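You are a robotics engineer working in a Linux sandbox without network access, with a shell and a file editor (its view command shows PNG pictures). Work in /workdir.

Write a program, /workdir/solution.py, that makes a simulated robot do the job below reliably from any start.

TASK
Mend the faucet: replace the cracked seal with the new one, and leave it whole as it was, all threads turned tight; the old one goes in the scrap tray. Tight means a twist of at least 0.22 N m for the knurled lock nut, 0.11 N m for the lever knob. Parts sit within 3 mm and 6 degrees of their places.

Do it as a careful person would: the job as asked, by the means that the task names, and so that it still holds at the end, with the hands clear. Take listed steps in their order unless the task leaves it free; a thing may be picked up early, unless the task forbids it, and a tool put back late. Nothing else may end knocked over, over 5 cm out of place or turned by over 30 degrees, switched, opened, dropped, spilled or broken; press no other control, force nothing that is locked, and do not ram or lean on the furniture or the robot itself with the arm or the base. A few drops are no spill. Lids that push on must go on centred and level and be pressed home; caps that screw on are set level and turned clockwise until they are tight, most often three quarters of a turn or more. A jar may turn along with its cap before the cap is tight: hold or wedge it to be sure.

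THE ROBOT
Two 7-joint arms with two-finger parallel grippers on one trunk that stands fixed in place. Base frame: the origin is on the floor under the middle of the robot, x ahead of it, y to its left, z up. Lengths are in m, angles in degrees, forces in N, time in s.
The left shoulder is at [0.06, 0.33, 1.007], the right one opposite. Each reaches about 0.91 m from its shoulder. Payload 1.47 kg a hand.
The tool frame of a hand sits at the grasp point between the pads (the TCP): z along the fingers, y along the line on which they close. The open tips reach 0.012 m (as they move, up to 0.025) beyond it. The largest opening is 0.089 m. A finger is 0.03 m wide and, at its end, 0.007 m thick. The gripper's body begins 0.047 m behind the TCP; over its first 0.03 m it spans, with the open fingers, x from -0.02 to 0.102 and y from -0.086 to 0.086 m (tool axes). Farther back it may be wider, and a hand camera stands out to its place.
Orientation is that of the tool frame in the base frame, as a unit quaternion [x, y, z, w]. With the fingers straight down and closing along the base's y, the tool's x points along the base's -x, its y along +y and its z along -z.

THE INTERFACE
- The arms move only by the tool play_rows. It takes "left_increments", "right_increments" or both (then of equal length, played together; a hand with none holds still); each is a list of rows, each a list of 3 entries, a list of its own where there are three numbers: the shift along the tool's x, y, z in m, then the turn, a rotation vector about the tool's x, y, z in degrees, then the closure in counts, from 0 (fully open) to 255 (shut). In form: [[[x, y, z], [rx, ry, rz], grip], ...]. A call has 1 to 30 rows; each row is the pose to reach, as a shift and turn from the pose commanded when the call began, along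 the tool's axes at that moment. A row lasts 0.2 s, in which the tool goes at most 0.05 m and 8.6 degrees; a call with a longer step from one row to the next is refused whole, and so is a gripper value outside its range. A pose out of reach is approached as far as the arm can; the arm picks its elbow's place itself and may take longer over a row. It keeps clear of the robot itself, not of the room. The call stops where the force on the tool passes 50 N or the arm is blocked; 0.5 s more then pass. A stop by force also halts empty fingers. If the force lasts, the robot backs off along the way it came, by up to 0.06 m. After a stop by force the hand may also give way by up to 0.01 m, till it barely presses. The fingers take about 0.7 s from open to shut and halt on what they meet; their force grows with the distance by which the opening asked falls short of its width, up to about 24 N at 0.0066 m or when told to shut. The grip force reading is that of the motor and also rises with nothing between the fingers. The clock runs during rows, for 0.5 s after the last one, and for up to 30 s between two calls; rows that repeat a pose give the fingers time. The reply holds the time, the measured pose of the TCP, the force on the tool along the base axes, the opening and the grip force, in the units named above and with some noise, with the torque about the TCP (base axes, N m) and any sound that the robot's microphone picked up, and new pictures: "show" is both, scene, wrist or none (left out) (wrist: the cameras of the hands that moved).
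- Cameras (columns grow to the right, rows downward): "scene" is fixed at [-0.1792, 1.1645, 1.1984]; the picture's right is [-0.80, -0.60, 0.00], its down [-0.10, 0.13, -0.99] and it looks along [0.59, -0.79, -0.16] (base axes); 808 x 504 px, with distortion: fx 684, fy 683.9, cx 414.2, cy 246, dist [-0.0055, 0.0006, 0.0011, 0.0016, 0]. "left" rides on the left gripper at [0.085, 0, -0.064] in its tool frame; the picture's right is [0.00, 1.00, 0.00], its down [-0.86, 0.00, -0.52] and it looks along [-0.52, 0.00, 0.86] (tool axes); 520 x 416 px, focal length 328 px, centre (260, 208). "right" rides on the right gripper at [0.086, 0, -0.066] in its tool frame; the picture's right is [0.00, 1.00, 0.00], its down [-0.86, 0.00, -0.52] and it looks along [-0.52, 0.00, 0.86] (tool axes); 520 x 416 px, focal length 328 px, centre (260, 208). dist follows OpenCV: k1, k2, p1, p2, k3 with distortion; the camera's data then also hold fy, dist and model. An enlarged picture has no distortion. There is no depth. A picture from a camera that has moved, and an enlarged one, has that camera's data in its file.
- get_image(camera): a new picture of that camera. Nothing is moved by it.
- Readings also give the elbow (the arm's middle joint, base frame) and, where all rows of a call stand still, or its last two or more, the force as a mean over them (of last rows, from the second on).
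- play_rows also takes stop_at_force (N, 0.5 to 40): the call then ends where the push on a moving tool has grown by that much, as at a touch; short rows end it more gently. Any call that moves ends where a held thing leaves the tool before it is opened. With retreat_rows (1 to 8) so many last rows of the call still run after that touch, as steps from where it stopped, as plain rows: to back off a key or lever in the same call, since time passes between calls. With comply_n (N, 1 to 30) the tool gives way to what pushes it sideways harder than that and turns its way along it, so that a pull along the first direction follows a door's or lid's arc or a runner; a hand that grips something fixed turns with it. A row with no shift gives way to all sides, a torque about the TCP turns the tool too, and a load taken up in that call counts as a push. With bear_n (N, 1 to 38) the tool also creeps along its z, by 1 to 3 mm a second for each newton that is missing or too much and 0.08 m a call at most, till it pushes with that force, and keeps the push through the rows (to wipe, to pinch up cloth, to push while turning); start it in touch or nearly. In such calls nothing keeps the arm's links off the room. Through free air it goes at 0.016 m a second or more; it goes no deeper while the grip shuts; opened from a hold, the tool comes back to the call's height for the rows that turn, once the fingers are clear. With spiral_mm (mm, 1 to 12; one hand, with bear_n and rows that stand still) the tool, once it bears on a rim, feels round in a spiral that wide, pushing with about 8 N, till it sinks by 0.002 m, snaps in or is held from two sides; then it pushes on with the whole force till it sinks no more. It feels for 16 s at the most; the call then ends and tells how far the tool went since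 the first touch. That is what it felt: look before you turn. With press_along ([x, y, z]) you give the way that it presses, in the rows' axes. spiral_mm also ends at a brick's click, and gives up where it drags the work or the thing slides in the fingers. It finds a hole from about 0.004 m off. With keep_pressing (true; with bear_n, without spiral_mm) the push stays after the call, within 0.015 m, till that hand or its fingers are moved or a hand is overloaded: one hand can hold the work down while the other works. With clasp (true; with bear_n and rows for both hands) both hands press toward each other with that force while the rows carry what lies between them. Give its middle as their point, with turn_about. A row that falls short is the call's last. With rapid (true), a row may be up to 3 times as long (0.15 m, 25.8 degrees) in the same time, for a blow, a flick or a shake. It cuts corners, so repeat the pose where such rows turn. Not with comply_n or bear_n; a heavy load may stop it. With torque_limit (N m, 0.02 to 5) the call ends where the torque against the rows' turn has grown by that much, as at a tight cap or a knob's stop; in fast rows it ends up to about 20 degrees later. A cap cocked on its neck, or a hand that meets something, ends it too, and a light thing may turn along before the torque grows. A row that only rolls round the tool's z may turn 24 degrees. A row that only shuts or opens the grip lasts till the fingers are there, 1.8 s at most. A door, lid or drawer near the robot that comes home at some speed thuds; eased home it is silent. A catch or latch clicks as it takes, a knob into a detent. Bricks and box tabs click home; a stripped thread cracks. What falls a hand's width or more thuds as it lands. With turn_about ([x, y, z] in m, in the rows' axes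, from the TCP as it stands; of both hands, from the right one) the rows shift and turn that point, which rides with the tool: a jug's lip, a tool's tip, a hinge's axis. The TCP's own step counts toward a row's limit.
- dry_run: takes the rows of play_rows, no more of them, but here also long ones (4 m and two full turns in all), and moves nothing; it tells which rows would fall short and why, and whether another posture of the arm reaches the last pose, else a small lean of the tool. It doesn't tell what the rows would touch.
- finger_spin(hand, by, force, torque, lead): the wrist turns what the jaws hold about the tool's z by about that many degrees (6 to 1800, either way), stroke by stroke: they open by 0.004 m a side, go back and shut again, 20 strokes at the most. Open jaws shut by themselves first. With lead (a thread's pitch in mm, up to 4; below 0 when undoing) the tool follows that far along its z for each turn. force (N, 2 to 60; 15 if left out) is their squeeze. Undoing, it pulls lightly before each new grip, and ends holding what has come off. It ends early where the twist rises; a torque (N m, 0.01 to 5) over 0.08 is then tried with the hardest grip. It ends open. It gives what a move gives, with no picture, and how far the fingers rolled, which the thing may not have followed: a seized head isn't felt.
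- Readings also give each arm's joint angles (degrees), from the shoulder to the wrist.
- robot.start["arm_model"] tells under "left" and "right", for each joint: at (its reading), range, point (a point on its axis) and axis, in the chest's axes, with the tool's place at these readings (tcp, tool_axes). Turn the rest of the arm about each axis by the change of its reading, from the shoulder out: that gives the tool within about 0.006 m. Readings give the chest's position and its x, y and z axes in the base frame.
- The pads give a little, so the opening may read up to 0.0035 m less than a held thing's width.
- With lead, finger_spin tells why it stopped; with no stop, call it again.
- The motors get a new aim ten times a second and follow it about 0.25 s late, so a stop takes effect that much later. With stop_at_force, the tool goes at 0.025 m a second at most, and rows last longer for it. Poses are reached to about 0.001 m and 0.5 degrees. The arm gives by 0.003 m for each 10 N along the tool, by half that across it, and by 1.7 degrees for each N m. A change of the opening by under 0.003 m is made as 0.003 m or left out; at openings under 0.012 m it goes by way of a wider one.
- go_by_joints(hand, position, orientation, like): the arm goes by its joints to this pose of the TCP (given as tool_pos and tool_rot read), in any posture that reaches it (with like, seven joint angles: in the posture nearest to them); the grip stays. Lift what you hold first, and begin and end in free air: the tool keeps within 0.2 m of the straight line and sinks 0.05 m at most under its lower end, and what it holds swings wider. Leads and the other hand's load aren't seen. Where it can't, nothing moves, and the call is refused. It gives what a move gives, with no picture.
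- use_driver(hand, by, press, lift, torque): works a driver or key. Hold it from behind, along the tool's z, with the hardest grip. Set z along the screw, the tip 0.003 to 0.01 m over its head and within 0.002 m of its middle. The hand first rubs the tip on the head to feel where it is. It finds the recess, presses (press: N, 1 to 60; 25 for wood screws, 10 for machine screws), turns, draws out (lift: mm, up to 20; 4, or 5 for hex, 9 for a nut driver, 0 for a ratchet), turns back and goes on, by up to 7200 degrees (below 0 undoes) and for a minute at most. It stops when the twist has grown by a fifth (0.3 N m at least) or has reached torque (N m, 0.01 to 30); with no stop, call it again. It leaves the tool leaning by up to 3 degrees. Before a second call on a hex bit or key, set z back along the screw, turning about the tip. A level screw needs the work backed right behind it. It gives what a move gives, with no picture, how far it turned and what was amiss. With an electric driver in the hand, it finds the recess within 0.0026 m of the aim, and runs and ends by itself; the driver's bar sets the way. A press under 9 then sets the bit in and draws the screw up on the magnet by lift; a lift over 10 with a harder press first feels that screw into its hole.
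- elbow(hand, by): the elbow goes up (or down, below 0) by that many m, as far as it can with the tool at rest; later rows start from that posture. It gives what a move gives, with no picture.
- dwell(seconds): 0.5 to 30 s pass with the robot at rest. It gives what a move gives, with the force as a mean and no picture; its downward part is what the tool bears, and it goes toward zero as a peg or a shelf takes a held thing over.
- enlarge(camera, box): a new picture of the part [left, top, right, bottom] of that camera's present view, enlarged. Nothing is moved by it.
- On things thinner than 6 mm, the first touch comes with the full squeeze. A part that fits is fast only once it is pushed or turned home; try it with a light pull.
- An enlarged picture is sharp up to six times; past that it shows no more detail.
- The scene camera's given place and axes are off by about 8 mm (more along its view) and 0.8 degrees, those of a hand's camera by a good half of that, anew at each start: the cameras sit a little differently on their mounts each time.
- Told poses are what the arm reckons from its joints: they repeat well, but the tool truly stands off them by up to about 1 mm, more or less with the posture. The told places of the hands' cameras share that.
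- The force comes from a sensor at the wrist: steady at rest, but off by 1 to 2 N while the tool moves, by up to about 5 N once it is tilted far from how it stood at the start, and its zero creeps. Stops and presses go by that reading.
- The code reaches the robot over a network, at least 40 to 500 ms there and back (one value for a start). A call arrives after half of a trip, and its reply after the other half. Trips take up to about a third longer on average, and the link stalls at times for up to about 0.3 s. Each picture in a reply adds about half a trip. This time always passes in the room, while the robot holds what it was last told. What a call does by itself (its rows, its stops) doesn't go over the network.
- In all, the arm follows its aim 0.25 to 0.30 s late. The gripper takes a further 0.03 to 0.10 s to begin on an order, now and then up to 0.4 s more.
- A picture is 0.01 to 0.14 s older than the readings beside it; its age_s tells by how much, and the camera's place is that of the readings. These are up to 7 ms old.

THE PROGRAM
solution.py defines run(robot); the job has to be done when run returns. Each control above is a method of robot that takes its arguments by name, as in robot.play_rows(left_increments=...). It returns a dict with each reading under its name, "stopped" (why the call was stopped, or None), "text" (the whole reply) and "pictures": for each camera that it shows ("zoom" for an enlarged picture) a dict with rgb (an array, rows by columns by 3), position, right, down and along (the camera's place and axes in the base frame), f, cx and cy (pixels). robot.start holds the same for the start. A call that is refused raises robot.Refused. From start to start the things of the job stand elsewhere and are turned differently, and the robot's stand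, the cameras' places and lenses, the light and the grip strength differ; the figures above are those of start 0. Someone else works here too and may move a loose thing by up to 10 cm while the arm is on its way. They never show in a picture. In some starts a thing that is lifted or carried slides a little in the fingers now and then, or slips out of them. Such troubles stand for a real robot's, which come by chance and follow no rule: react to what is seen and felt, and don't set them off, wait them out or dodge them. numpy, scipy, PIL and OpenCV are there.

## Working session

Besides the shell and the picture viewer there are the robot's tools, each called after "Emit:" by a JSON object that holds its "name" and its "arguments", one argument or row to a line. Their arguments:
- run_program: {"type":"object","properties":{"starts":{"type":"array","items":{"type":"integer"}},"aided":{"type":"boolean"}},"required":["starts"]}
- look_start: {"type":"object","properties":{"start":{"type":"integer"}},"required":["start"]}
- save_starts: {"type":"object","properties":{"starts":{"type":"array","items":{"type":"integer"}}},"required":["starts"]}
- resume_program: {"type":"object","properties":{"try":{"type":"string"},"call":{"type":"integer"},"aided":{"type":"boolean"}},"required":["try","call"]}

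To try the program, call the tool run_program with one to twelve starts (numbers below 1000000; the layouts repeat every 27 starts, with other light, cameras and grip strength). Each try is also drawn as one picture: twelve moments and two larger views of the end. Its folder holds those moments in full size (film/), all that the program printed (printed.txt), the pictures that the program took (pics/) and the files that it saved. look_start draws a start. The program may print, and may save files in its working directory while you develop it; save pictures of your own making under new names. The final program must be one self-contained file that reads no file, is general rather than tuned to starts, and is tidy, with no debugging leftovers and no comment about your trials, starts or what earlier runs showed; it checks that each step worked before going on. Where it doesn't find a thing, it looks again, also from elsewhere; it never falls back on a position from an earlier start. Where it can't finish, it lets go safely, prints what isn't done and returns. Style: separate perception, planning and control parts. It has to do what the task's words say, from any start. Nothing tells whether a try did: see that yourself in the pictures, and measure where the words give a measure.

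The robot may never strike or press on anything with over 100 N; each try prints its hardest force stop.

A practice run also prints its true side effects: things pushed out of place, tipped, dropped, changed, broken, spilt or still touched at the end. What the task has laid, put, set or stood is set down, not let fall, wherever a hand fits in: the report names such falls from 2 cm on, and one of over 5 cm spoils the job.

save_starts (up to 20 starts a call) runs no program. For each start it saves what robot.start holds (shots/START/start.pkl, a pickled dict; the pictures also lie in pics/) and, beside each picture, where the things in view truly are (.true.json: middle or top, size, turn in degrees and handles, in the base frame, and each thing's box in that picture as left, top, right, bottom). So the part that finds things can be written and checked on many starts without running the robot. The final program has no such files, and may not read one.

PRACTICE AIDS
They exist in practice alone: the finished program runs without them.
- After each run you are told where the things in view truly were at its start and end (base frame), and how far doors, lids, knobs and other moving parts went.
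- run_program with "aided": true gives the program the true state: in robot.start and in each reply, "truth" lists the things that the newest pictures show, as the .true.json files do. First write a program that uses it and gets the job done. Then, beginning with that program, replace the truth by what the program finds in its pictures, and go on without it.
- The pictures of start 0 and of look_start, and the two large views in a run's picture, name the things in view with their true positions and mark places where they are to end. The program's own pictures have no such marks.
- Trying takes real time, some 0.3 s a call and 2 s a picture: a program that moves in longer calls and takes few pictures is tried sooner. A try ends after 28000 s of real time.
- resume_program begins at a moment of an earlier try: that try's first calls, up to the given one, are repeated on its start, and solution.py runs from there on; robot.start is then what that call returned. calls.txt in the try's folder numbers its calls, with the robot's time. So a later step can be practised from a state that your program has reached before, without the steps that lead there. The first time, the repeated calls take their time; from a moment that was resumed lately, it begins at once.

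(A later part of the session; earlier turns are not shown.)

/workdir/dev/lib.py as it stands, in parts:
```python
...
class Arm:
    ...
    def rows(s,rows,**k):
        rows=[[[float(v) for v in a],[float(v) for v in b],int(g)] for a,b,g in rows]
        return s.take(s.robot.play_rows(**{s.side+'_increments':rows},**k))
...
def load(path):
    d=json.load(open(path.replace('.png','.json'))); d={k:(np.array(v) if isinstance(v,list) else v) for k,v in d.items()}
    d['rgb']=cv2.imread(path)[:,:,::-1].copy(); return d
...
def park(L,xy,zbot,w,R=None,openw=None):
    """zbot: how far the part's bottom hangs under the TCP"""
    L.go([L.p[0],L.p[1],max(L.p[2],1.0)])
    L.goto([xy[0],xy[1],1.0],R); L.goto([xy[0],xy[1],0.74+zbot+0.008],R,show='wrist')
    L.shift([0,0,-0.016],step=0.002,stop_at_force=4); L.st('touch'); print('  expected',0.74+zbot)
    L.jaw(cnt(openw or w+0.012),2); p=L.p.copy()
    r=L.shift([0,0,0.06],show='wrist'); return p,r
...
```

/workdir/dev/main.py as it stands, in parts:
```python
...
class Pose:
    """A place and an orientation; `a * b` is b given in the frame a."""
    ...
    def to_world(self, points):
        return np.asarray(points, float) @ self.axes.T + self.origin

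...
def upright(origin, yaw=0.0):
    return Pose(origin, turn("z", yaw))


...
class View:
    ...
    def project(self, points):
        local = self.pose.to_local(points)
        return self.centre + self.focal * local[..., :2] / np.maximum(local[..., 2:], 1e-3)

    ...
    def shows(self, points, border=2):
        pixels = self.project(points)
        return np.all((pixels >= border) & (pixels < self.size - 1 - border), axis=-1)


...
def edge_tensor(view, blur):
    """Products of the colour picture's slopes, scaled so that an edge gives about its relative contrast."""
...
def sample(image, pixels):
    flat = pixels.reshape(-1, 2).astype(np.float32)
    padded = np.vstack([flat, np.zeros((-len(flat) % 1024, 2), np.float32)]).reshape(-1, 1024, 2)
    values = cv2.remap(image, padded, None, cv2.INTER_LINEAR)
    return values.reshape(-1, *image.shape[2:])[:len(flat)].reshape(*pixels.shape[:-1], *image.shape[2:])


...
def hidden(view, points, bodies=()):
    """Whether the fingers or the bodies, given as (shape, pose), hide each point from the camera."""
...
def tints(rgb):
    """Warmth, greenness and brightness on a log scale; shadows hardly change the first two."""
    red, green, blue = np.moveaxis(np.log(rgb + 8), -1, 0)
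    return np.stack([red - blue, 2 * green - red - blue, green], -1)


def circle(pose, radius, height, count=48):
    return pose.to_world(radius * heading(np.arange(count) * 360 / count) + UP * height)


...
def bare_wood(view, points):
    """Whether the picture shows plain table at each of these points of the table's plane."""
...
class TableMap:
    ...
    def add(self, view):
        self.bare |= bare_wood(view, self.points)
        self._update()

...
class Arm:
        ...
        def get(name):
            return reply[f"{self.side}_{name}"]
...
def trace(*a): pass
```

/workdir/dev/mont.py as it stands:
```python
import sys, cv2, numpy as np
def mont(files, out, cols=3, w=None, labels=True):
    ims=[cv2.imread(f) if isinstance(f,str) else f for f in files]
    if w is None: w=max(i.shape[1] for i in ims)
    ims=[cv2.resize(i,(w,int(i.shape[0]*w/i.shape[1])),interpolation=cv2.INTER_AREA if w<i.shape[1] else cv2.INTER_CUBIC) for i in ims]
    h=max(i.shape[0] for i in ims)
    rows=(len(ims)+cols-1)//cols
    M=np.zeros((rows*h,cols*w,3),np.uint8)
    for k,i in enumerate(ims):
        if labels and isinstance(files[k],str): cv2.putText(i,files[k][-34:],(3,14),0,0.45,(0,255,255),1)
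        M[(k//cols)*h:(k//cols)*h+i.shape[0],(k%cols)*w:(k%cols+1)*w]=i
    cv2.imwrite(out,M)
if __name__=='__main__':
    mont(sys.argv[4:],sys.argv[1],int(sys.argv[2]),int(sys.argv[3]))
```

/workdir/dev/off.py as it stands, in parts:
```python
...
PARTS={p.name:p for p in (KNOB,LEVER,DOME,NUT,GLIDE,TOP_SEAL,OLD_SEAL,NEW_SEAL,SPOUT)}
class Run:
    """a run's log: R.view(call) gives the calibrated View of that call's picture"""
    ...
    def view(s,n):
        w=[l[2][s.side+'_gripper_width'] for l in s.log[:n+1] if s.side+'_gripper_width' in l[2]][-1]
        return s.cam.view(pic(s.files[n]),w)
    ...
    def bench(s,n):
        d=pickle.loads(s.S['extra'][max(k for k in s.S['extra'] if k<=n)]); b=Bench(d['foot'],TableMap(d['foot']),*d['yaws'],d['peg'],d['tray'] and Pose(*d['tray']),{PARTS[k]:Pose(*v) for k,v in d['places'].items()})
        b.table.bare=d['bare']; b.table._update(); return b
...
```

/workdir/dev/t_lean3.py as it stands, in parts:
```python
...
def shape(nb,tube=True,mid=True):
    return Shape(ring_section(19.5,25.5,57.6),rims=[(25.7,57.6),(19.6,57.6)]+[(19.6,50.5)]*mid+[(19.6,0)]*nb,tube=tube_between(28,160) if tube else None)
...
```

View /workdir/runs/063_start245/film.png

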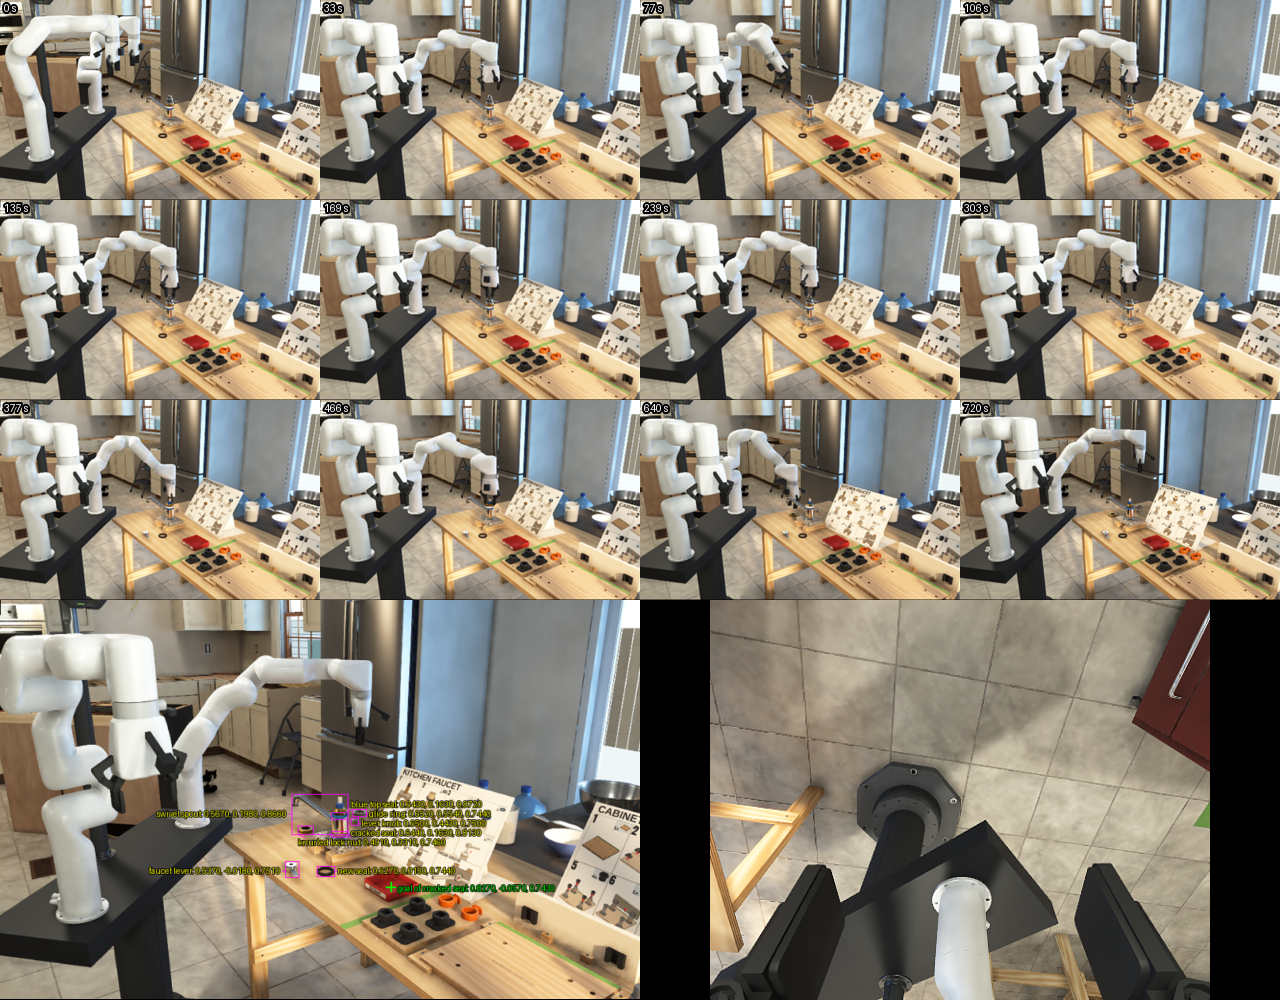

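```bash
cd /workdir/dev; sed -n 1,186p src/c_perception.py; ls ../runs/063_start245/pics | grep png | tr '\n' ' '
```

```text
# =============================================================================
# Perception
# =============================================================================

def camera_pose(picture):
    axes = np.array([picture["right"], picture["down"], picture["along"]], float).T
    return Pose(picture["position"], Rotation.from_matrix(axes).as_matrix())


class View:
    """One picture with its camera's pose, the pose and opening of the hand, and the table's tint in that camera."""

    def __init__(self, picture, pose, tool=None, opening=FULL_OPENING, wood=None):
        self.pose, self.tool, self.opening, self.wood = pose, tool, opening, wood
        self.focal = np.array([picture["f"], picture.get("fy", picture["f"])], float)
        self.centre = np.array([picture["cx"], picture["cy"]], float) - 0.5
        rgb = np.asarray(picture["rgb"])
        if picture.get("dist") is not None:
            matrix = np.array([[self.focal[0], 0, self.centre[0]], [0, self.focal[1], self.centre[1]], [0, 0, 1]])
            rgb = cv2.undistort(rgb, matrix, np.array(picture["dist"], float))
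        self.rgb = rgb.astype(np.float32)
        self.size = np.array(rgb.shape[1::-1])
        self.tensors = {}

    def project(self, points):
        local = self.pose.to_local(points)
        return self.centre + self.focal * local[..., :2] / np.maximum(local[..., 2:], 1e-3)

    def ray(self, pixel):
        return unit(self.pose.axes @ np.r_[(np.asarray(pixel) - self.centre) / self.focal, 1])

    def on_level(self, pixel, z):
        ray = self.ray(pixel)
        return self.pose.origin + ray * (z - self.pose.origin[2]) / ray[2]

    def scale(self, point):
        """Pixels per m at the point."""
        return self.focal[0] / max(self.pose.to_local(point)[2], 0.02)

    def shows(self, points, border=2):
        pixels = self.project(points)
        return np.all((pixels >= border) & (pixels < self.size - 1 - border), axis=-1)


class HandCamera:
    """A hand's camera: where it is told to sit on the tool, and where it has been found to sit."""

    def __init__(self, picture, tool):
        self.told_mount = tool.inverse() * camera_pose(picture)
        self.mount = self.told_mount
        self.error = 0.008  # how far off it may see a near thing
        self.lens = View(picture, Pose())
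        self.wood = None

    def view(self, picture, opening):
        tool = camera_pose(picture) * self.told_mount.inverse()
        return View(picture, tool * self.mount, tool, opening, self.wood)

    def box_around(self, tool, point, radius):
        """The part of the picture that shows a ball around the point, or None if that is most of it."""
        local = (tool * self.mount).to_local(point)
        size = self.lens.size
        half = max(self.lens.scale(local) * radius / unit(local)[2], size[1] / 12) * size / size[1]
        if half[1] > 0.45 * size[1]:
            return None
        middle = np.clip(self.lens.project(local), half, size - half)
        return [int(v) for v in np.round(np.r_[middle - half, middle + half])]

    def tool_for(self, point, distance, yaw, tilt):
        """The tool pose from which the camera looks right at the point."""
        axes = tool_axes(yaw, tilt)
        return Pose(point - axes @ self.mount.to_world([0, 0, distance]), axes)


def speckle_map(view):
    """High where the picture is finely speckled in all directions, as the stone slab is."""
    grey = cv2.GaussianBlur(view.rgb.mean(2), (0, 0), 0.7)
    fine = np.sqrt(np.maximum(cv2.cornerMinEigenVal(grey, 3, 3), 0))
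    coarse = cv2.GaussianBlur(grey, (0, 0), 3)
    edges = np.hypot(cv2.Sobel(coarse, -1, 1, 0), cv2.Sobel(coarse, -1, 0, 1)) / 8
    low = ndimage.percentile_filter((fine - 0.85 * edges)[::2, ::2], 15, size=8)
    return cv2.GaussianBlur(cv2.resize(low, tuple(int(v) for v in view.size)), (0, 0), 6)


def slab_pixel(view):
    """The middle of the speckled slab in the picture, or None."""
    speckle = speckle_map(view)
    if speckle.max() < 0.8:
        return None
    rows, columns = np.nonzero(speckle > 0.4 * speckle.max())
    pixels, peak = np.c_[columns, rows], np.unravel_index(speckle.argmax(), speckle.shape)[::-1]
    return pixels[np.linalg.norm(pixels - peak, axis=1) < 110].mean(0)


def meeting_point(origins, rays):
    """The point nearest to all rays, and its largest distance from one."""
    across = np.eye(3) - np.einsum("ni,nj->nij", rays, rays)
    point = np.linalg.lstsq(across.sum(0), np.einsum("nij,nj->i", across, origins), rcond=None)[0]
    return point, np.linalg.norm(np.einsum("nij,nj->ni", across, point - origins), axis=1).max()


def redness(rgb):
    red, green, blue = np.moveaxis(rgb, -1, 0)
    return np.minimum(2 * (red - green), red + blue - 2 * green) / (red + green + blue + 40)


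def red_dot_pixel(view, guess, reach):
    """Where the knob's red dot is in the picture, within `reach` of the guess, or None."""
    scale = view.scale(guess)
    radius = 0.0062 * scale
    shrink = max(1.0, radius / 6)
    red = cv2.resize(redness(cv2.GaussianBlur(view.rgb, (0, 0), 0.5 + shrink / 2)), None, fx=1 / shrink, fy=1 / shrink)
    radius /= shrink
    half = int(2.3 * radius) + 1
    distance = np.hypot(*np.mgrid[-half:half + 1, -half:half + 1])
    core = (distance < 0.75 * radius).astype(np.float32)
    around = cv2.dilate(cv2.blur(red, (3, 3)), ((distance > 1.8 * radius) & (distance < 2.3 * radius)).astype(np.uint8))
    score = cv2.filter2D(red, -1, core / core.sum()) - np.maximum(around, 0)
    pixels = (np.stack(np.mgrid[:red.shape[0], :red.shape[1]][::-1], -1) + 0.5) * shrink - 0.5
    score[np.linalg.norm(pixels - view.project(guess), axis=-1) > reach * scale] = -1
    best = np.unravel_index(score.argmax(), score.shape)
    trace('dot score', score[best])
    return pixels[best] if score[best] > 0.03 else None


def edge_tensor(view, blur):
    """Products of the colour picture's slopes, scaled so that an edge gives about its relative contrast."""
    blur = round(2 ** (round(2 * np.log2(blur)) / 2), 2)
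    if blur not in view.tensors:
        smooth = cv2.GaussianBlur(view.rgb, (0, 0), blur)
        level = cv2.GaussianBlur(view.rgb.mean(2), (0, 0), 3 + 2 * blur) + 30
        gain = (2.5 * (blur + 0.7) / 8 / level)[..., None]
        dx, dy = cv2.Sobel(smooth, -1, 1, 0) * gain, cv2.Sobel(smooth, -1, 0, 1) * gain
        view.tensors[blur] = np.dstack([(dx * dx).mean(2), (dx * dy).mean(2), (dy * dy).mean(2)])
    return view.tensors[blur]


def sample(image, pixels):
    flat = pixels.reshape(-1, 2).astype(np.float32)
    padded = np.vstack([flat, np.zeros((-len(flat) % 1024, 2), np.float32)]).reshape(-1, 1024, 2)
    values = cv2.remap(image, padded, None, cv2.INTER_LINEAR)
    return values.reshape(-1, *image.shape[2:])[:len(flat)].reshape(*pixels.shape[:-1], *image.shape[2:])


def inside_fingers(points, opening):
    """Whether points of the tool frame lie in a finger."""
    outward, back = np.abs(points[..., 1]) - opening / 2, tip_reach(opening) - points[..., 2]
    return (np.abs(points[..., 0]) < PAD_HALF_WIDTH + 0.001) & (back > -0.001) & (outward > -0.0005) \
        & (outward < 0.01 + 0.5 * back)


def hidden(view, points, bodies=()):
    """Whether the fingers or the bodies, given as (shape, pose), hide each point from the camera."""
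    steps = np.r_[np.arange(0.0005, 0.01, 0.0005), np.arange(0.01, 0.16, 0.0015)]
    rays = points[:, None] + unit(view.pose.origin - points)[:, None] * steps[:, None]
    blocked = np.zeros(rays.shape[:2], bool)
    for shape, pose in bodies:
        blocked |= shape.contains(pose.to_local(rays))
    covered = blocked.any(1)
    if view.tool is not None:
        depths = np.arange(0.03, 0.125, 0.002)
        near = view.pose.origin + unit(points - view.pose.origin)[:, None] * depths[:, None]
        ahead = depths < np.linalg.norm(points - view.pose.origin, axis=1)[:, None]
        covered |= (inside_fingers(view.tool.to_local(near), view.opening) & ahead).any(1)
    return covered | ~view.shows(points, 3)


def edge_support(view, points, directions, pose, twists, blur, contrast):
    """For each twist of the pose, how well the picture's edges lie on the given ones (0 to 1)."""
    tensor, scores = edge_tensor(view, blur), []
    for chunk in np.array_split(twists, 1 + len(twists) * len(points) // 400000):
        axes = Rotation.from_rotvec(chunk[:, 3:], degrees=True).as_matrix() @ pose.axes
        world = points @ axes.transpose(0, 2, 1) + (pose.origin + chunk[:, :3])[:, None]
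        pixels = view.project(world)
        u, v = np.moveaxis(unit(view.project(world + 1e-4 * directions @ axes.transpose(0, 2, 1)) - pixels), -1, 0)
        xx, xy, yy = np.moveaxis(sample(tensor, pixels), -1, 0)
        along = np.maximum(xx * u * u + 2 * xy * u * v + yy * v * v, 0)
        across = np.maximum(xx + yy - along, 0)
        scores.append(((np.sqrt(across) - np.sqrt(along)) / (np.sqrt(xx + yy) + contrast)).mean(1))
    return np.concatenate(scores)


@dataclass
class Fit:
    pose: Pose
    score: float
000_left.png 000_right.png 000_scene.png 001_right.png 005_left.png 008_zoom.png 013_zoom.png 017_zoom.png 021_zoom.png 025_zoom.png 029_zoom.png 042_left.png 047_left.png 052_left.png 153_left.png 155_left.png 163_zoom.png 181_left.png 188_zoom.png 205_left.png 212_zoom.png 320_left.png 324_left.png 330_left.png 332_left.png 339_zoom.png 354_left.png 362_left.png 
```

```bash
cd /workdir/dev; sed -n 186,380p src/c_perception.py; python3 - <<'EOF'
from PIL import Image
d='/workdir/runs/063_start245/pics/'
fs=['042','153','181','320','324','354','362','332','047']
W=Image.new('RGB',(3*520,3*416))
for i,f in enumerate(fs): W.paste(Image.open(d+f+'_left.png').convert('RGB'),(520*(i%3),416*(i//3)))
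W.resize((1300,1040)).save('/tmp/m.png')
EOF
```

```text
    score: float


def best_of(fits):
    return max(fits, key=lambda fit: fit.score)


def slide(vector):
    return np.r_[vector, 0, 0, 0]


def swivel(vector, about=(0, 0, 0)):
    """A turn by the rotation vector about a point that is given relative to the pose's origin."""
    return np.r_[np.cross(about, np.radians(vector)), vector]


def level_slides(reach):
    return [slide([reach, 0, 0]), slide([0, reach, 0])]


def fit_shape(view, shape, guess, freedoms, bodies=(), contrast=0.12, budget=6000, trials=4, accept=None, costs=None):
    """Moves the shape from the guess, by up to each of the twists `freedoms`, until its edges lie on the picture's.

    `costs` are taken off the score for the full use of each freedom; `accept` can turn down a pose.
    """
    def scores_of(shares, blur):
        support = edge_support(view, points, directions, guess, shares @ freedoms, max(1, blur), contrast)
        return support if costs is None else support - np.abs(shares) @ costs

    def visible(pose):
        points, directions = shape.edges(pose.to_local(view.pose.origin))
        seen = ~hidden(view, pose.to_world(points), [(shape, pose), *bodies])
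        return points[seen], directions[seen]

    points, directions = visible(guess)
    if len(points) < 10:
        return Fit(guess, 0.0)
    freedoms, home = np.array(freedoms, float), view.project(guess.to_world(points))
    moved = np.array([view.project(guess.nudged(twist / 50).to_world(points)) for twist in freedoms])
    travel = 50 * np.percentile(np.linalg.norm(moved - home, axis=-1), 90, axis=1) + 1e-6
    pitch = 1.5
    while np.prod(2 * np.ceil(travel / pitch) + 1) > budget:
        pitch *= 1.15
    counts = np.ceil(travel / pitch).astype(int)
    grid = np.stack(np.meshgrid(*[np.arange(-n, n + 1) / n for n in counts], indexing="ij"), -1)
    shares = grid.reshape(-1, len(counts))
    scores = scores_of(shares, 0.55 * pitch)
    peaks = np.flatnonzero(ndimage.maximum_filter(scores.reshape(grid.shape[:-1]), 3).ravel() == scores)
    around = np.stack(np.meshgrid(*[[0, -1, 1]] * len(counts)), -1).reshape(-1, len(counts))
    best = Fit(guess, 0.0)
    for peak in peaks[np.argsort(-scores[peaks])][:trials]:
        share, step = shares[peak], pitch * 0.7
        points, directions = visible(guess.nudged(share @ freedoms))
        if len(points) < 10:
            continue
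        while step > 0.06:
            for _ in range(6):
                tried = np.clip(share + around * step / travel, -1.15, 1.15)
                support = scores_of(tried, 0.8 * step)
                share = tried[support.argmax()]
                if support.argmax() == 0:
                    break
            step /= 2
        pose = guess.nudged(share @ freedoms)
        if support.max() > best.score and (accept is None or accept(pose)):
            best = Fit(pose, float(support.max()))
    return best


def sight_dot(view, guess, reach):
    """The exact pixel of the middle of the knob's red dot, or None."""
    pixel = red_dot_pixel(view, guess, reach)
    if pixel is None:
        return None
    rough = view.pose.origin + view.ray(pixel) * np.linalg.norm(guess - view.pose.origin)
    freedoms = [slide(0.003 * view.pose.axes[:, 0]), slide(0.003 * view.pose.axes[:, 1]),
                slide(0.1 * (rough - view.pose.origin))]
    fit = fit_shape(view, DOT, Pose(rough), freedoms)
    trace('dot fit', fit.score, np.linalg.norm(fit.pose.origin - view.pose.origin) / np.linalg.norm(guess - view.pose.origin))
    return view.project(fit.pose.origin) if fit.score > 0.3 else None


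def calibrate(camera, sightings, dot, height=None):
    """Finds the camera's true mount and the dot's place from (view, pixel) pairs. Returns the dot and the misfit."""
    def misses(values):
        mount, point = camera.told_mount.nudged(values[:6]), values[6:]
        errors = []
        for view, pixel in sightings:
            local = (view.tool * mount).to_local(point)
            errors.append((local[:2] - local[2] * (pixel - view.centre) / view.focal) / (0.003 * local[2]))
        errors += [values[:3] / 0.005, values[3:6] / 0.5, [0.0 if height is None else (point[2] - height) / 0.0001]]
        return np.concatenate(errors)

    result = least_squares(misses, np.r_[np.zeros(6), dot], x_scale=[1e-3] * 3 + [1] * 3 + [1e-3] * 3, loss="soft_l1")
    camera.mount, camera.error = camera.told_mount.nudged(result.x[:6]), 0.0
    trace('mount', result.x[:3] * 1000, result.x[3:6], 'dot', result.x[6:], 'res', result.fun[:-7].round(1))
    return result.x[6:], float(np.median(np.abs(result.fun[:-7])))


def tints(rgb):
    """Warmth, greenness and brightness on a log scale; shadows hardly change the first two."""
    red, green, blue = np.moveaxis(np.log(rgb + 8), -1, 0)
    return np.stack([red - blue, 2 * green - red - blue, green], -1)


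def circle(pose, radius, height, count=48):
    return pose.to_world(radius * heading(np.arange(count) * 360 / count) + UP * height)


def table_tint(view, foot):
    points = np.vstack([circle(Pose(foot), radius, 0) for radius in np.arange(0.1, 0.2, 0.01)])
    return np.median(tints(sample(view.rgb, view.project(points[~hidden(view, points)]))), axis=0) * [1, 1, 0]


def has_colour(view, part, pose, bodies=()):
    """Whether the picture has the part's colour where the part would show it; glare on metal passes too."""
    points = circle(pose, *part.swatch)
    points = points[~hidden(view, points, bodies)]
    around = circle(pose, part.shape.radius + 0.012, 0)
    around = around[~hidden(view, around, [(part.shape, pose)])]
    if len(points) < 8 or len(around) < 4:
        return False
    rgb = sample(view.rgb, view.project(points))
    if np.median(rgb.max(1)) > 243 and not part.rubber:
        return True
    colour = np.median(tints(rgb), axis=0) - view.wood
    colour[2] -= np.median(tints(sample(view.rgb, view.project(around)))[:, 2])
    trace(None, setattr(view, 'colour', colour))
    return all(low <= value <= high for value, (low, high) in zip(colour, part.colour))


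def bare_wood(view, points):
    """Whether the picture shows plain table at each of these points of the table's plane."""
    if "wood" not in view.tensors:
        tint = tints(cv2.GaussianBlur(view.rgb, (0, 0), 1.2)) - view.wood
        tensor = edge_tensor(view, 1.4)
        plain = (tint[..., 0] > -0.16) & (tint[..., 0] < 0.27) & (np.abs(tint[..., 1]) < 0.11) \
            & (tensor[..., 0] + tensor[..., 2] < 0.4 ** 2)
        view.tensors["wood"] = plain.astype(np.float32)
    return sample(view.tensors["wood"], view.project(points)) > 0.5


class TableMap:
    """Where the table has been seen bare, on a grid around the faucet."""

    CELL, HALF = 0.004, 130

    def __init__(self, foot):
        self.foot = foot
        steps = np.arange(-self.HALF, self.HALF + 1) * self.CELL
        self.points = foot + np.stack(np.meshgrid(steps, steps, [0.0], indexing="ij"), -1)[:, :, 0]
        self.bare = np.zeros(self.points.shape[:2], bool)
        self.room = np.zeros(self.bare.shape)

    def _update(self):
        cluttered = ndimage.label(~self.bare)[0]
        specks = np.bincount(cluttered.ravel())[cluttered] <= 4
        self.room = ndimage.distance_transform_edt(self.bare | specks) * self.CELL

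    def add(self, view):
        self.bare |= bare_wood(view, self.points)
        self._update()

    def revise(self, view, spot, radius, bodies):
        near = np.linalg.norm(self.points - spot, axis=-1) < radius
        points = self.points[near]
        self.bare[near] = np.where(hidden(view, points, bodies), self.bare[near], bare_wood(view, points))
        self._update()

    def changes(self, view, explained):
        """The middles of the thickest spots where the table was bare and is not in this picture, unless `explained`."""
        odd = (self.room > self.CELL) & view.shows(self.points, 3) & ~bare_wood(view, self.points)
        odd[odd] = ~(hidden(view, self.points[odd]) | explained(self.points[odd]))
        depth = ndimage.distance_transform_edt(ndimage.binary_fill_holes(ndimage.binary_closing(odd))) * self.CELL
        spots, count = ndimage.label(depth > 0.007)
        peaks = ndimage.maximum_position(ndimage.gaussian_filter(depth, 1), spots, range(1, count + 1)) if count else []
        return [self.points[peak] for peak in sorted(peaks, key=lambda peak: -depth[peak])[:4]]

    def room_at(self, points):
        """How far the bare table reaches around each point."""
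        cells = np.round((np.asarray(points) - self.foot)[..., :2] / self.CELL).astype(int) + self.HALF
        return self.room[tuple(np.moveaxis(np.clip(cells, 0, 2 * self.HALF), -1, 0))]

    def surrounds(self, point):
        """Whether there is bare table on several sides of a small thing at the point."""
        return np.mean(self.room_at(circle(Pose(point), 0.042, 0)) > 0) > 0.5


def fit_yaw(view, shape, guess, reach, bodies=()):
    return fit_shape(view, shape, guess, [swivel(UP * reach)], bodies)


def find_tray(view, table_z):
    """The tray's pose if the picture shows all of it, else None."""
    tint = tints(cv2.GaussianBlur(view.rgb, (0, 0), 1.0)) - view.wood
```

View /tmp/m.png

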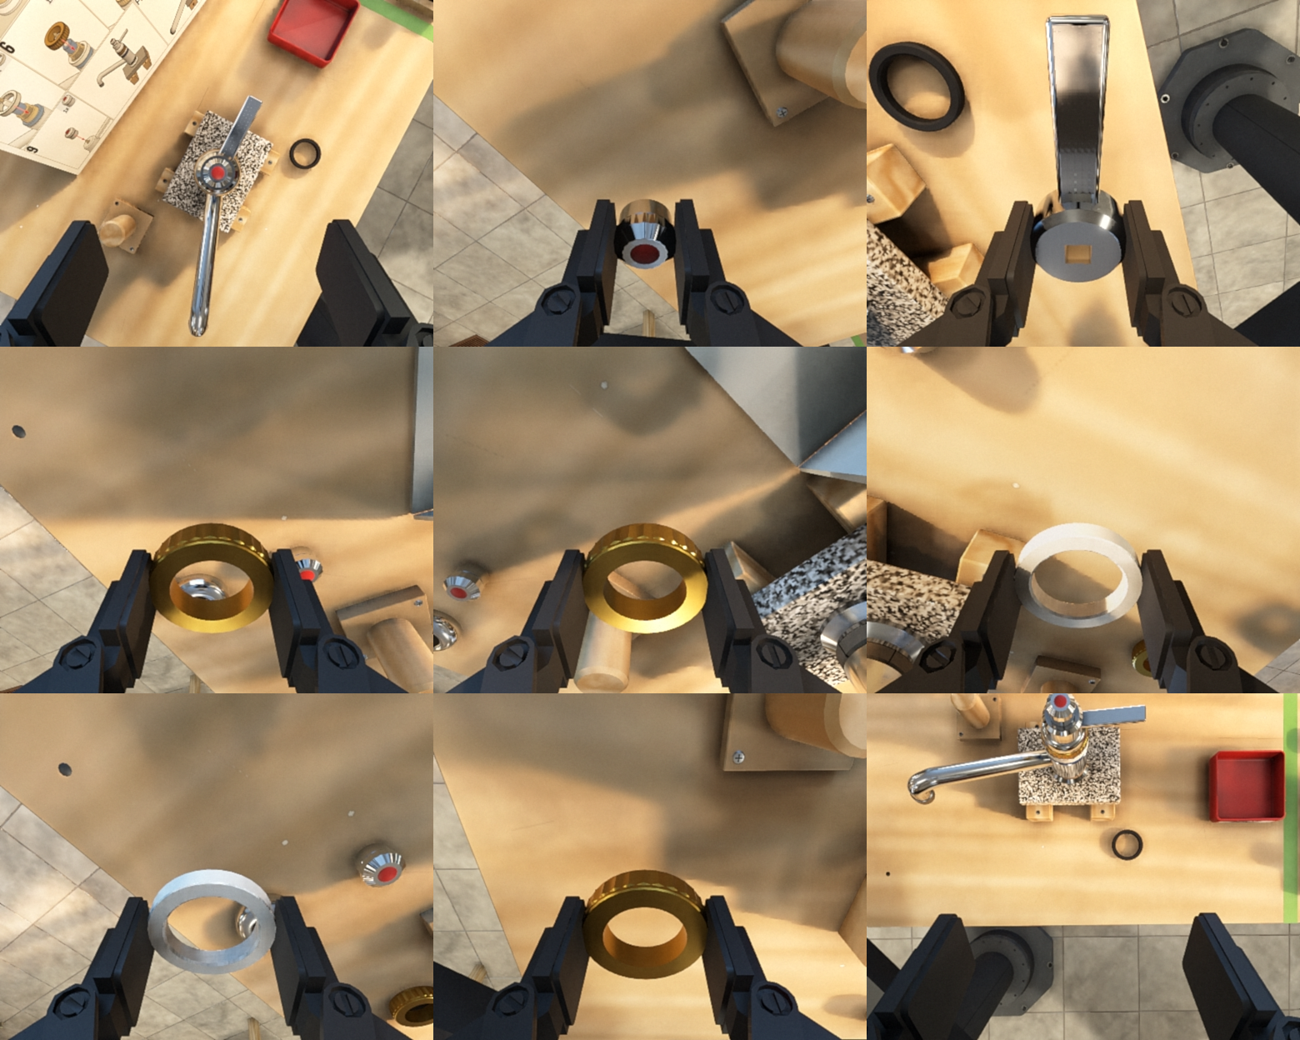

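```bash
cd /workdir/dev; cat off.py; cd ../runs; ls -d */log.pkl | wc -l; python3 - <<'EOF'
import glob,re
R={'lever knob':.0133,'faucet lever':.02,'dome cover':.0249,'knurled lock nut':.0256,'glide ring':.0268,'new seal':.0255,'cracked seal':.0255}
tot=rej=0
for f in sorted(glob.glob('/workdir/runs/0[4-6]*/trace.txt')):
    out=[]
    for l in open(f):
        m=re.match(r'\[(\d+) \d+s\] park (?:fallen )?([a-z ]+) <.*> ([\d.e-]+)',l)
        if m and m.group(2) in R and m.group(2)!='faucet lever':
            tot+=1
            if float(m.group(3))<=R[m.group(2)]+.006: rej+=1; out.append(f"{m.group(1)}:{m.group(2).split()[-1]}:{float(m.group(3)):.3f}")
    if out: print(f.split('/')[-2],*out)
print(tot,rej)
EOF
```

```text
"""offline helpers"""
import main,pickle,glob,json,re
from main import *
from mont import mont
np.set_printoptions(precision=4,suppress=True,linewidth=200,legacy='1.25')
def verbose(on=True): main.trace=(lambda *a: print('   ',*[f'{x:.4g}' if isinstance(x,float) else f'<{x.origin.round(4)} yaw {x.yaw:.1f} lean {x.lean:.1f}>' if isinstance(x,Pose) else x for x in a])) if on else (lambda *a:None)
def pic(path):
    d=json.load(open(path.replace('.png','.json'))); d['rgb']=cv2.imread(path)[:,:,::-1].copy(); return d
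def camera_of(start):
    d=pickle.load(open(f'/workdir/shots/{start}/start.pkl','rb'))
    return HandCamera(d['pictures']['left'],Pose(d['left_tool_pos'],Rotation.from_quat(d['left_tool_rot']).as_matrix()))
def draw(view,items,bodies=(),zoom=1):
    im=np.ascontiguousarray(cv2.resize(view.rgb[:,:,::-1].astype(np.uint8),None,fx=zoom,fy=zoom,interpolation=cv2.INTER_CUBIC))
    for shape,pose,*col in items:
        P,D=shape.edges(pose.to_local(view.pose.origin)); W=pose.to_world(P); ok=~hidden(view,W,[(shape,pose),*bodies])
        for u in (view.project(W[ok])+.5)*zoom-.5: cv2.circle(im,(int(u[0]*16),int(u[1]*16)),16,col[0] if col else (0,255,0),-1,cv2.LINE_AA,4)
    return im
def rim_map(items,rs,zs,arc=None):
    """items: (view,pose); mean edge support of circles (r,z) in mm"""
    M=np.zeros((len(zs),len(rs))); a=np.linspace(0,360,120,endpoint=False)
    for v,pose in items:
        aa=a if arc is None else azimuth(pose.to_local(v.pose.origin))+np.linspace(*arc,60)
        for i,r in enumerate(rs):
            M[:,i]+=edge_support(v,r/1000*heading(aa),heading(aa+90),pose,np.array([slide(pose.axes[:,2]*z/1000) for z in zs]),1,.12)
    return M/len(items)
def rim_peaks(M,rs,zs,n=10):
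    pk=np.argwhere(ndimage.maximum_filter(M,7)==M); pk=sorted(pk,key=lambda p:-M[tuple(p)])[:n]
    return [(round(float(rs[j]),1),round(float(zs[i]),1),round(float(M[i,j]),2)) for i,j in pk]
PARTS={p.name:p for p in (KNOB,LEVER,DOME,NUT,GLIDE,TOP_SEAL,OLD_SEAL,NEW_SEAL,SPOUT)}
class Run:
    """a run's log: R.view(call) gives the calibrated View of that call's picture"""
    def __init__(s,name):
        s.dir=(glob.glob(f'/workdir/runs/{name}')+glob.glob(f'/workdir/runs/{name}*'))[0]; s.S=pickle.load(open(s.dir+'/log.pkl','rb')); s.log=s.S['log']
        st=s.log[0][2]; s.state=pickle.loads(s.S['extra'][min(s.S['extra'])]) if s.S['extra'] else None
        s.side=s.state['side'] if s.state else 'left'
        s.cam=HandCamera(pic(s.dir+f'/pics/000_{s.side}.png'),Pose(st[s.side+'_tool_pos'],Rotation.from_quat(st[s.side+'_tool_rot']).as_matrix()))
        if s.state: s.cam.mount=Pose(*s.state['mount']); s.cam.wood=s.state['wood']; s.foot=s.state['foot']
        files=sorted(f for f in glob.glob(s.dir+'/pics/*.png') if not f.split('/')[-1].startswith('000')); files.sort(key=lambda f:int(f.split('/')[-1].split('_')[0]))
        calls=[i for i,l in enumerate(s.log) if i and l[2].get('pictures')]
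        s.files=dict(zip(calls,files[-len(calls):]))
    def view(s,n):
        w=[l[2][s.side+'_gripper_width'] for l in s.log[:n+1] if s.side+'_gripper_width' in l[2]][-1]
        return s.cam.view(pic(s.files[n]),w)
    def truth(s,n): return {t['name']:t for t in s.log[n][2].get('truth') or []}
    def bench(s,n):
        d=pickle.loads(s.S['extra'][max(k for k in s.S['extra'] if k<=n)]); b=Bench(d['foot'],TableMap(d['foot']),*d['yaws'],d['peg'],d['tray'] and Pose(*d['tray']),{PARTS[k]:Pose(*v) for k,v in d['places'].items()})
        b.table.bare=d['bare']; b.table._update(); return b
def known_views(runs,part):
    """(kind,view,pose) with the part at a known height"""
    out=[]
    for R in runs:
        txt=open(R.dir+'/trace.txt').read().split('\n'); last=None
        for i,l in enumerate(txt):
            m=re.match(rf'\[(\d+) \d+s\] lying {part.name} <\[(.*?)\] yaw (\S+) .*> (\S+) True',l)
            if m and int(m[1])>45: last=upright(np.array(m[2].split(),float),float(m[3])); out.append(('far',R.view(int(m[1])),last))
            m=re.match(rf'\[(\d+) \d+s\] grip {part.name}',l)
            if m:
                n=int(m[1])+1
                if any(x.startswith(f'[{n} ') and 'held' in x for x in txt[i:i+9]):
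                    v=R.view(n)
                    if v.tool.origin[2]<.8: out.append(('near',v,last))
    return out
136
040_start5 323:ring:0.004
040_start8 492:seal:0.000
042_start29 267:nut:0.008
042_start8 180:cover:0.006
048_start56 270:nut:0.022
049_start63 301:ring:0.012
051_start94 298:ring:0.004
053_start144 280:nut:0.004 310:ring:0.016
055_start43 168:cover:0.027
063_start245 123:knob:0.000 275:nut:0.025 279:nut:0.009 285:nut:0.028 307:ring:0.000 315:ring:0.000
544 16
```

```bash
cd /workdir/dev; cat > t_park_data.py <<'EOF'
from off import *
import sys
data=[]
for f in sorted(glob.glob('/workdir/runs/0[4-6]*/trace.txt')):
    name=f.split('/')[-2]
    try: R=Run(name)
    except Exception as e: continue
    if not R.state or 'bare' not in R.state: continue
    for l in open(f):
        m=re.match(r'\[(\d+) \d+s\] park ([a-z ]+) <\[(.*?)\] yaw (\S+) .*> ([\d.e-]+)',l)
        if m and m[2] in PARTS and m[2]!='faucet lever' and int(m[1]) in R.files and R.files[int(m[1])].endswith(R.side+'.png'):
            data.append((name,int(m[1]),m[2],np.array(m[3].split(),float),float(m[4]),float(m[5])))
pickle.dump(data,open('/tmp/park.pkl','wb')); print(len(data))
ims=[]
for name,n,part,spot,yaw,room in data:
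    if room<=PARTS[part].shape.radius+.006 and name!='063_start245':
        v=Run(name).view(n); im=np.ascontiguousarray(v.rgb[:,:,::-1].astype(np.uint8))
        cv2.polylines(im,[v.project(circle(Pose(spot),.032,0)).astype(np.int32)],True,(0,255,0)); cv2.putText(im,name,(5,20),0,.7,(0,0,255),2); ims.append(cv2.resize(im,(390,312)))
while len(ims)%4: ims.append(ims[0]*0)
cv2.imwrite('/tmp/m.png',np.vstack([np.hstack(ims[i:i+4]) for i in range(0,len(ims),4)]))
EOF
python3 t_park_data.py
```

```text
349
```

View /tmp/m.png

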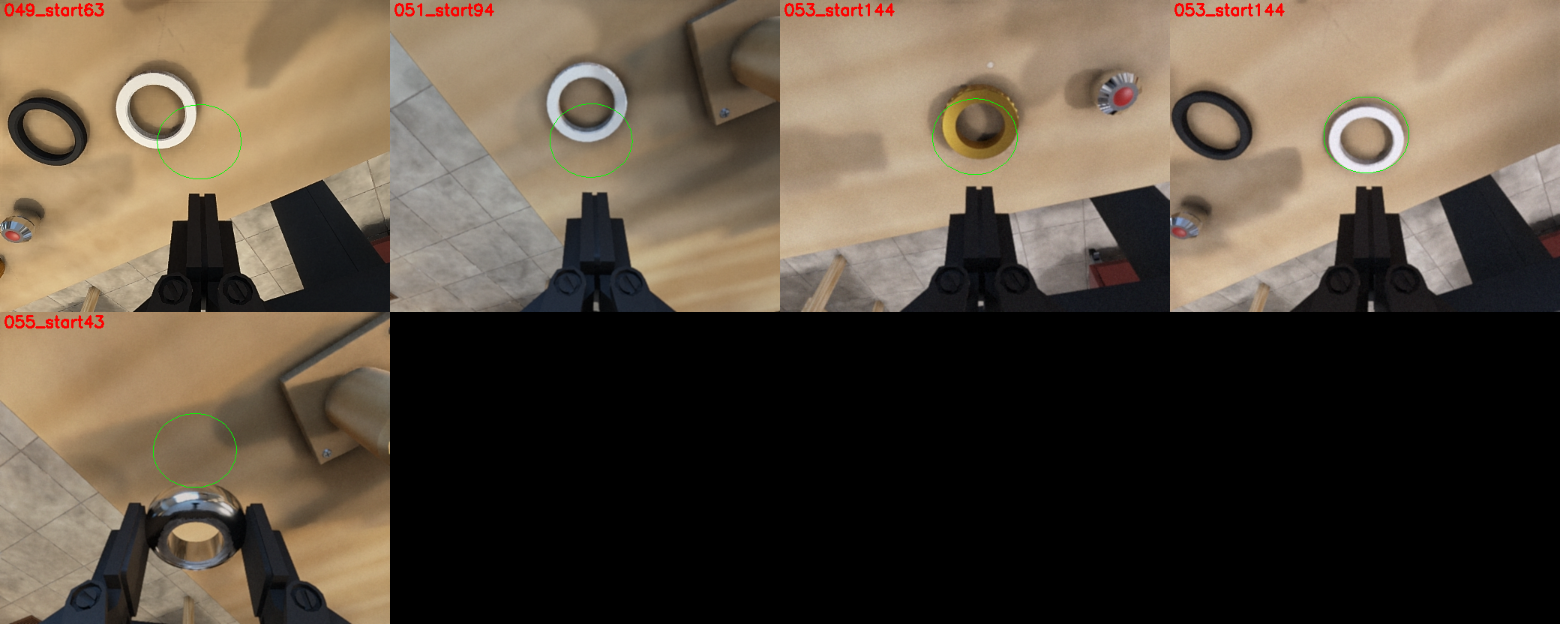

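```bash
cd /workdir/dev; cat > t_park2.py <<'EOF'
from off import *
data=pickle.load(open('/tmp/park.pkl','rb'))
runs={}; rows=[]
for name,n,part,spot,yaw,room in data:
    R=runs.get(name) or runs.setdefault(name,Run(name))
    v=R.view(n)
    if v.opening<.01: continue
    t=tints(cv2.GaussianBlur(v.rgb,(0,0),1.2))-v.wood; T=edge_tensor(v,1.4); e=np.sqrt(T[...,0]+T[...,2])
    top=np.percentile(t[...,2],95)
    P=np.vstack([circle(Pose(spot),r,0,24) for r in (.004,.012,.02,.028)]); px=v.project(P)
    s=sample(t.astype(np.float32),px); ee=sample(e,px)
    i=s[:,0].argmin()
    rows.append((name,n,s[i,0],top-s[i,2],s[:,0].max(),s[:,1].min(),s[:,1].max(),np.sort(ee)[-3]))
rows.sort(key=lambda r:r[2])
for r in rows[:16]: print(r[0],r[1],np.round(r[2:],2))
A=np.array([r[2:] for r in rows]); print(len(A)); print(np.percentile(A,[0,1,5,50,95,99,100],axis=0).round(2))
EOF
python3 t_park2.py
cat > t_map.py <<'EOF'
from off import *
import sys
R=Run(sys.argv[1]); b=R.bench(int(sys.argv[2])); calls=[n for n in R.files if R.files[n].endswith(R.side+'.png') and n<=min(R.S['extra'])][-3:]
ims=[]
for n in calls:
    v=R.view(n); bare_wood(v,b.table.points[:1,:1]); im=v.rgb[:,:,::-1].astype(np.uint8).copy(); im[v.tensors['wood']<.5]//=3; ims.append(im)
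m=cv2.resize((np.clip(b.table.room/.04,0,1)*200+55*b.table.bare).astype(np.uint8)[::-1,::-1],(416,416))
cv2.imwrite('/tmp/m.png',np.vstack([np.hstack(ims[:2]),np.hstack([ims[2],np.pad(np.dstack([m]*3),((0,0),(0,104),(0,0)))])]))
EOF
python3 t_map.py 063_start245 45
```

```text
049_start62 429 [-0.78  1.45  0.04 -0.19  0.03  1.21]
049_start66 431 [-0.77  1.54  0.06 -0.2   0.04  1.4 ]
050_start89 427 [-0.75  1.49  0.04 -0.22  0.03  1.39]
051_start116 417 [-0.69  1.78  0.04 -0.15  0.02  1.34]
051_start93 424 [-0.68  1.58  0.09 -0.16  0.03  1.26]
063_start123 295 [-0.68 -0.14  0.01 -0.12  0.02  0.6 ]
050_start84 295 [-0.67 -0.11  0.01 -0.09  0.03  0.05]
053_start164 299 [-0.66 -0.06 -0.04 -0.13 -0.01  0.38]
058_start70 291 [-0.66 -0.08  0.01 -0.1   0.01  0.07]
051_start112 413 [-0.66  1.76  0.05 -0.16  0.03  1.09]
063_start245 315 [-0.65 -0.2  -0.09 -0.16 -0.04  0.18]
053_start165 307 [-0.65 -0.03 -0.02 -0.12  0.01  0.08]
063_start125 292 [-0.64  0.13 -0.   -0.13 -0.01  0.15]
052_start139 303 [-0.64  0.08  0.03 -0.16  0.02  0.14]
052_start121 288 [-0.63 -0.06  0.04 -0.11  0.04  0.17]
049_start37 731 [-0.63  2.16  0.6  -1.1   0.02  1.5 ]
343
[[-0.78 -0.2  -0.1  -1.1  -0.04  0.02]
 [-0.69 -0.16 -0.04 -0.29 -0.02  0.02]
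 [-0.63 -0.04 -0.   -0.16  0.01  0.03]
 [-0.09  0.05  0.06 -0.03  0.04  0.11]
 [-0.04  1.5   0.97  0.01  0.48  0.92]
 [-0.01  1.74  1.06  0.02  0.53  1.45]
 [ 0.01  2.16  1.09  0.03  0.56  1.52]]
```

View /tmp/m.png

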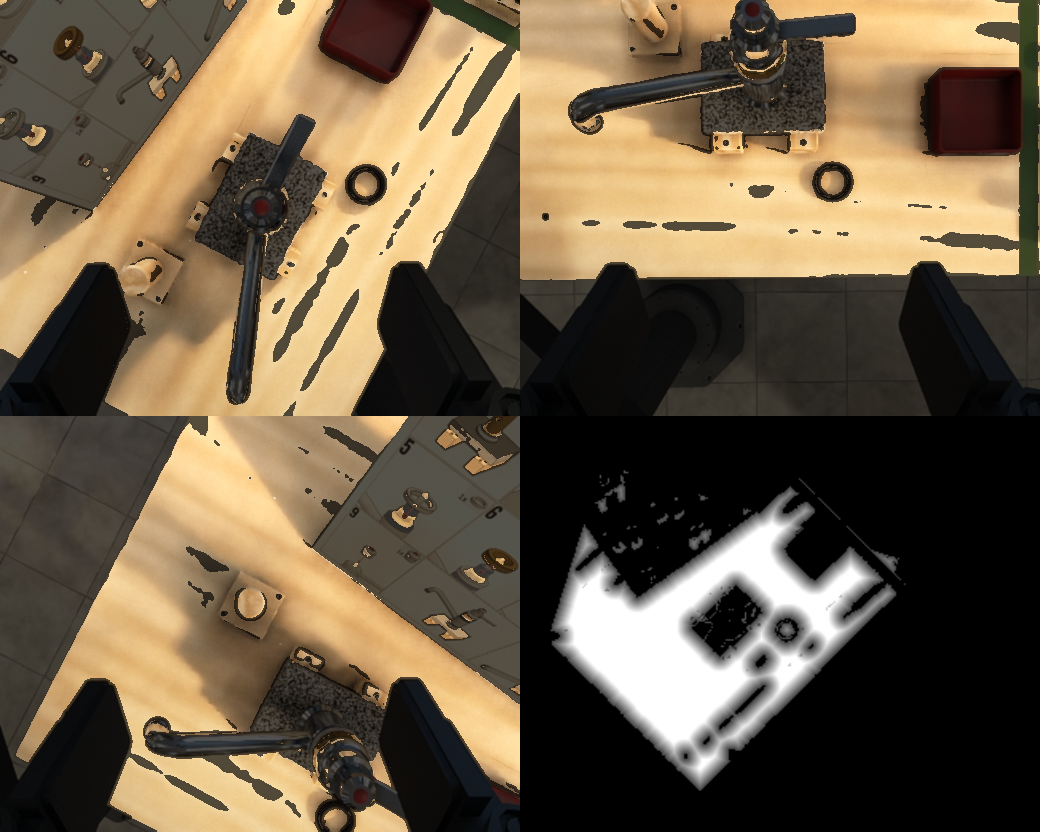

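```bash
cd /workdir/dev; cat > t_bare.py <<'EOF'
from off import *
import os
if not os.path.exists('/tmp/bare.pkl'):
    out=[]
    g=np.stack(np.meshgrid(np.arange(-110,111)*.004,np.arange(-110,111)*.004,[0.],indexing='ij'),-1)[:,:,0]
    seen=set()
    for f in sorted(glob.glob('/workdir/runs/0[4-6]*/trace.txt')):
        name=f.split('/')[-2]
        if name.split('_')[1] in seen: continue
        try:
            R=Run(name); n0=min(R.S['extra']); b=R.bench(n0)
            if R.state['step']!='take off the lever knob': continue
        except Exception as e: continue
        seen.add(name.split('_')[1])
        calls=[n for n in R.files if R.files[n].endswith(R.side+'.png') and n<=n0][-3:]
        P=upright(b.foot,b.yaw).to_world(g); V=[]
        for n in calls:
            v=R.view(n); rgb=cv2.GaussianBlur(v.rgb,(0,0),1.2); t=tints(rgb)-v.wood; T=edge_tensor(v,1.4); e=np.sqrt(T[...,0]+T[...,2])
            ok=v.shows(P,2)&~hidden(v,P.reshape(-1,3)).reshape(P.shape[:2])
            V.append((sample(np.dstack([t,e]).astype(np.float32),v.project(P)).astype(np.float16),ok,sample(rgb[...,0].copy(),v.project(P)).astype(np.float16)))
        out.append((name,V))
    pickle.dump(out,open('/tmp/bare.pkl','wb'))
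out=pickle.load(open('/tmp/bare.pkl','rb')); print(len(out))
def test(V,lo=-.16):
    return np.any([ok&(s[...,0]>lo)&(s[...,0]<.27)&(np.abs(s[...,1])<.11)&(s[...,3]<.4) for s,ok,r in V],0)
vis=np.array([np.any([ok for s,ok,r in V],0) for _,V in out]); B=np.array([test(V) for _,V in out])
frac=B.sum(0)/np.maximum(vis.sum(0),1); known=vis.sum(0)>8
cv2.imwrite('/tmp/m.png',cv2.resize((frac*255).astype(np.uint8),None,fx=3,fy=3))
table=ndimage.binary_erosion(known&(frac>.9),iterations=2); off=ndimage.binary_erosion(known&(frac<.35),iterations=3)
for lo in (-.16,-.2,-.24,-.28,-.32):
    miss=[];false=[]
    for (name,V),s in zip(out,vis):
        b=test(V,lo); room=ndimage.distance_transform_edt(b)*.004
        miss.append((table&ndimage.binary_erosion(s,iterations=2)&~b).sum()); false.append((off&(room>.02)).sum())
    miss=np.array(miss); false=np.array(false)
    print(lo,'miss cells p50/p90/max',np.percentile(miss,[50,90,100]),out[miss.argmax()][0],'false: runs',(false>0).sum(),'max',false.max(),out[false.argmax()][0])
EOF
python3 t_bare.py
```

```text
77
-0.16 miss cells p50/p90/max [  74.   143.4 2939. ] 063_start101 false: runs 39 max 829 063_start101
-0.2 miss cells p50/p90/max [  57.  109. 2885.] 063_start101 false: runs 44 max 865 063_start101
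-0.24 miss cells p50/p90/max [  53.   101.4 2413. ] 063_start101 false: runs 66 max 3085 063_start101
-0.28 miss cells p50/p90/max [  47.    95.2 2359. ] 063_start101 false: runs 76 max 4005 063_start101
-0.32 miss cells p50/p90/max [  36.   91. 2351.] 063_start101 false: runs 76 max 5545 053_start144
```

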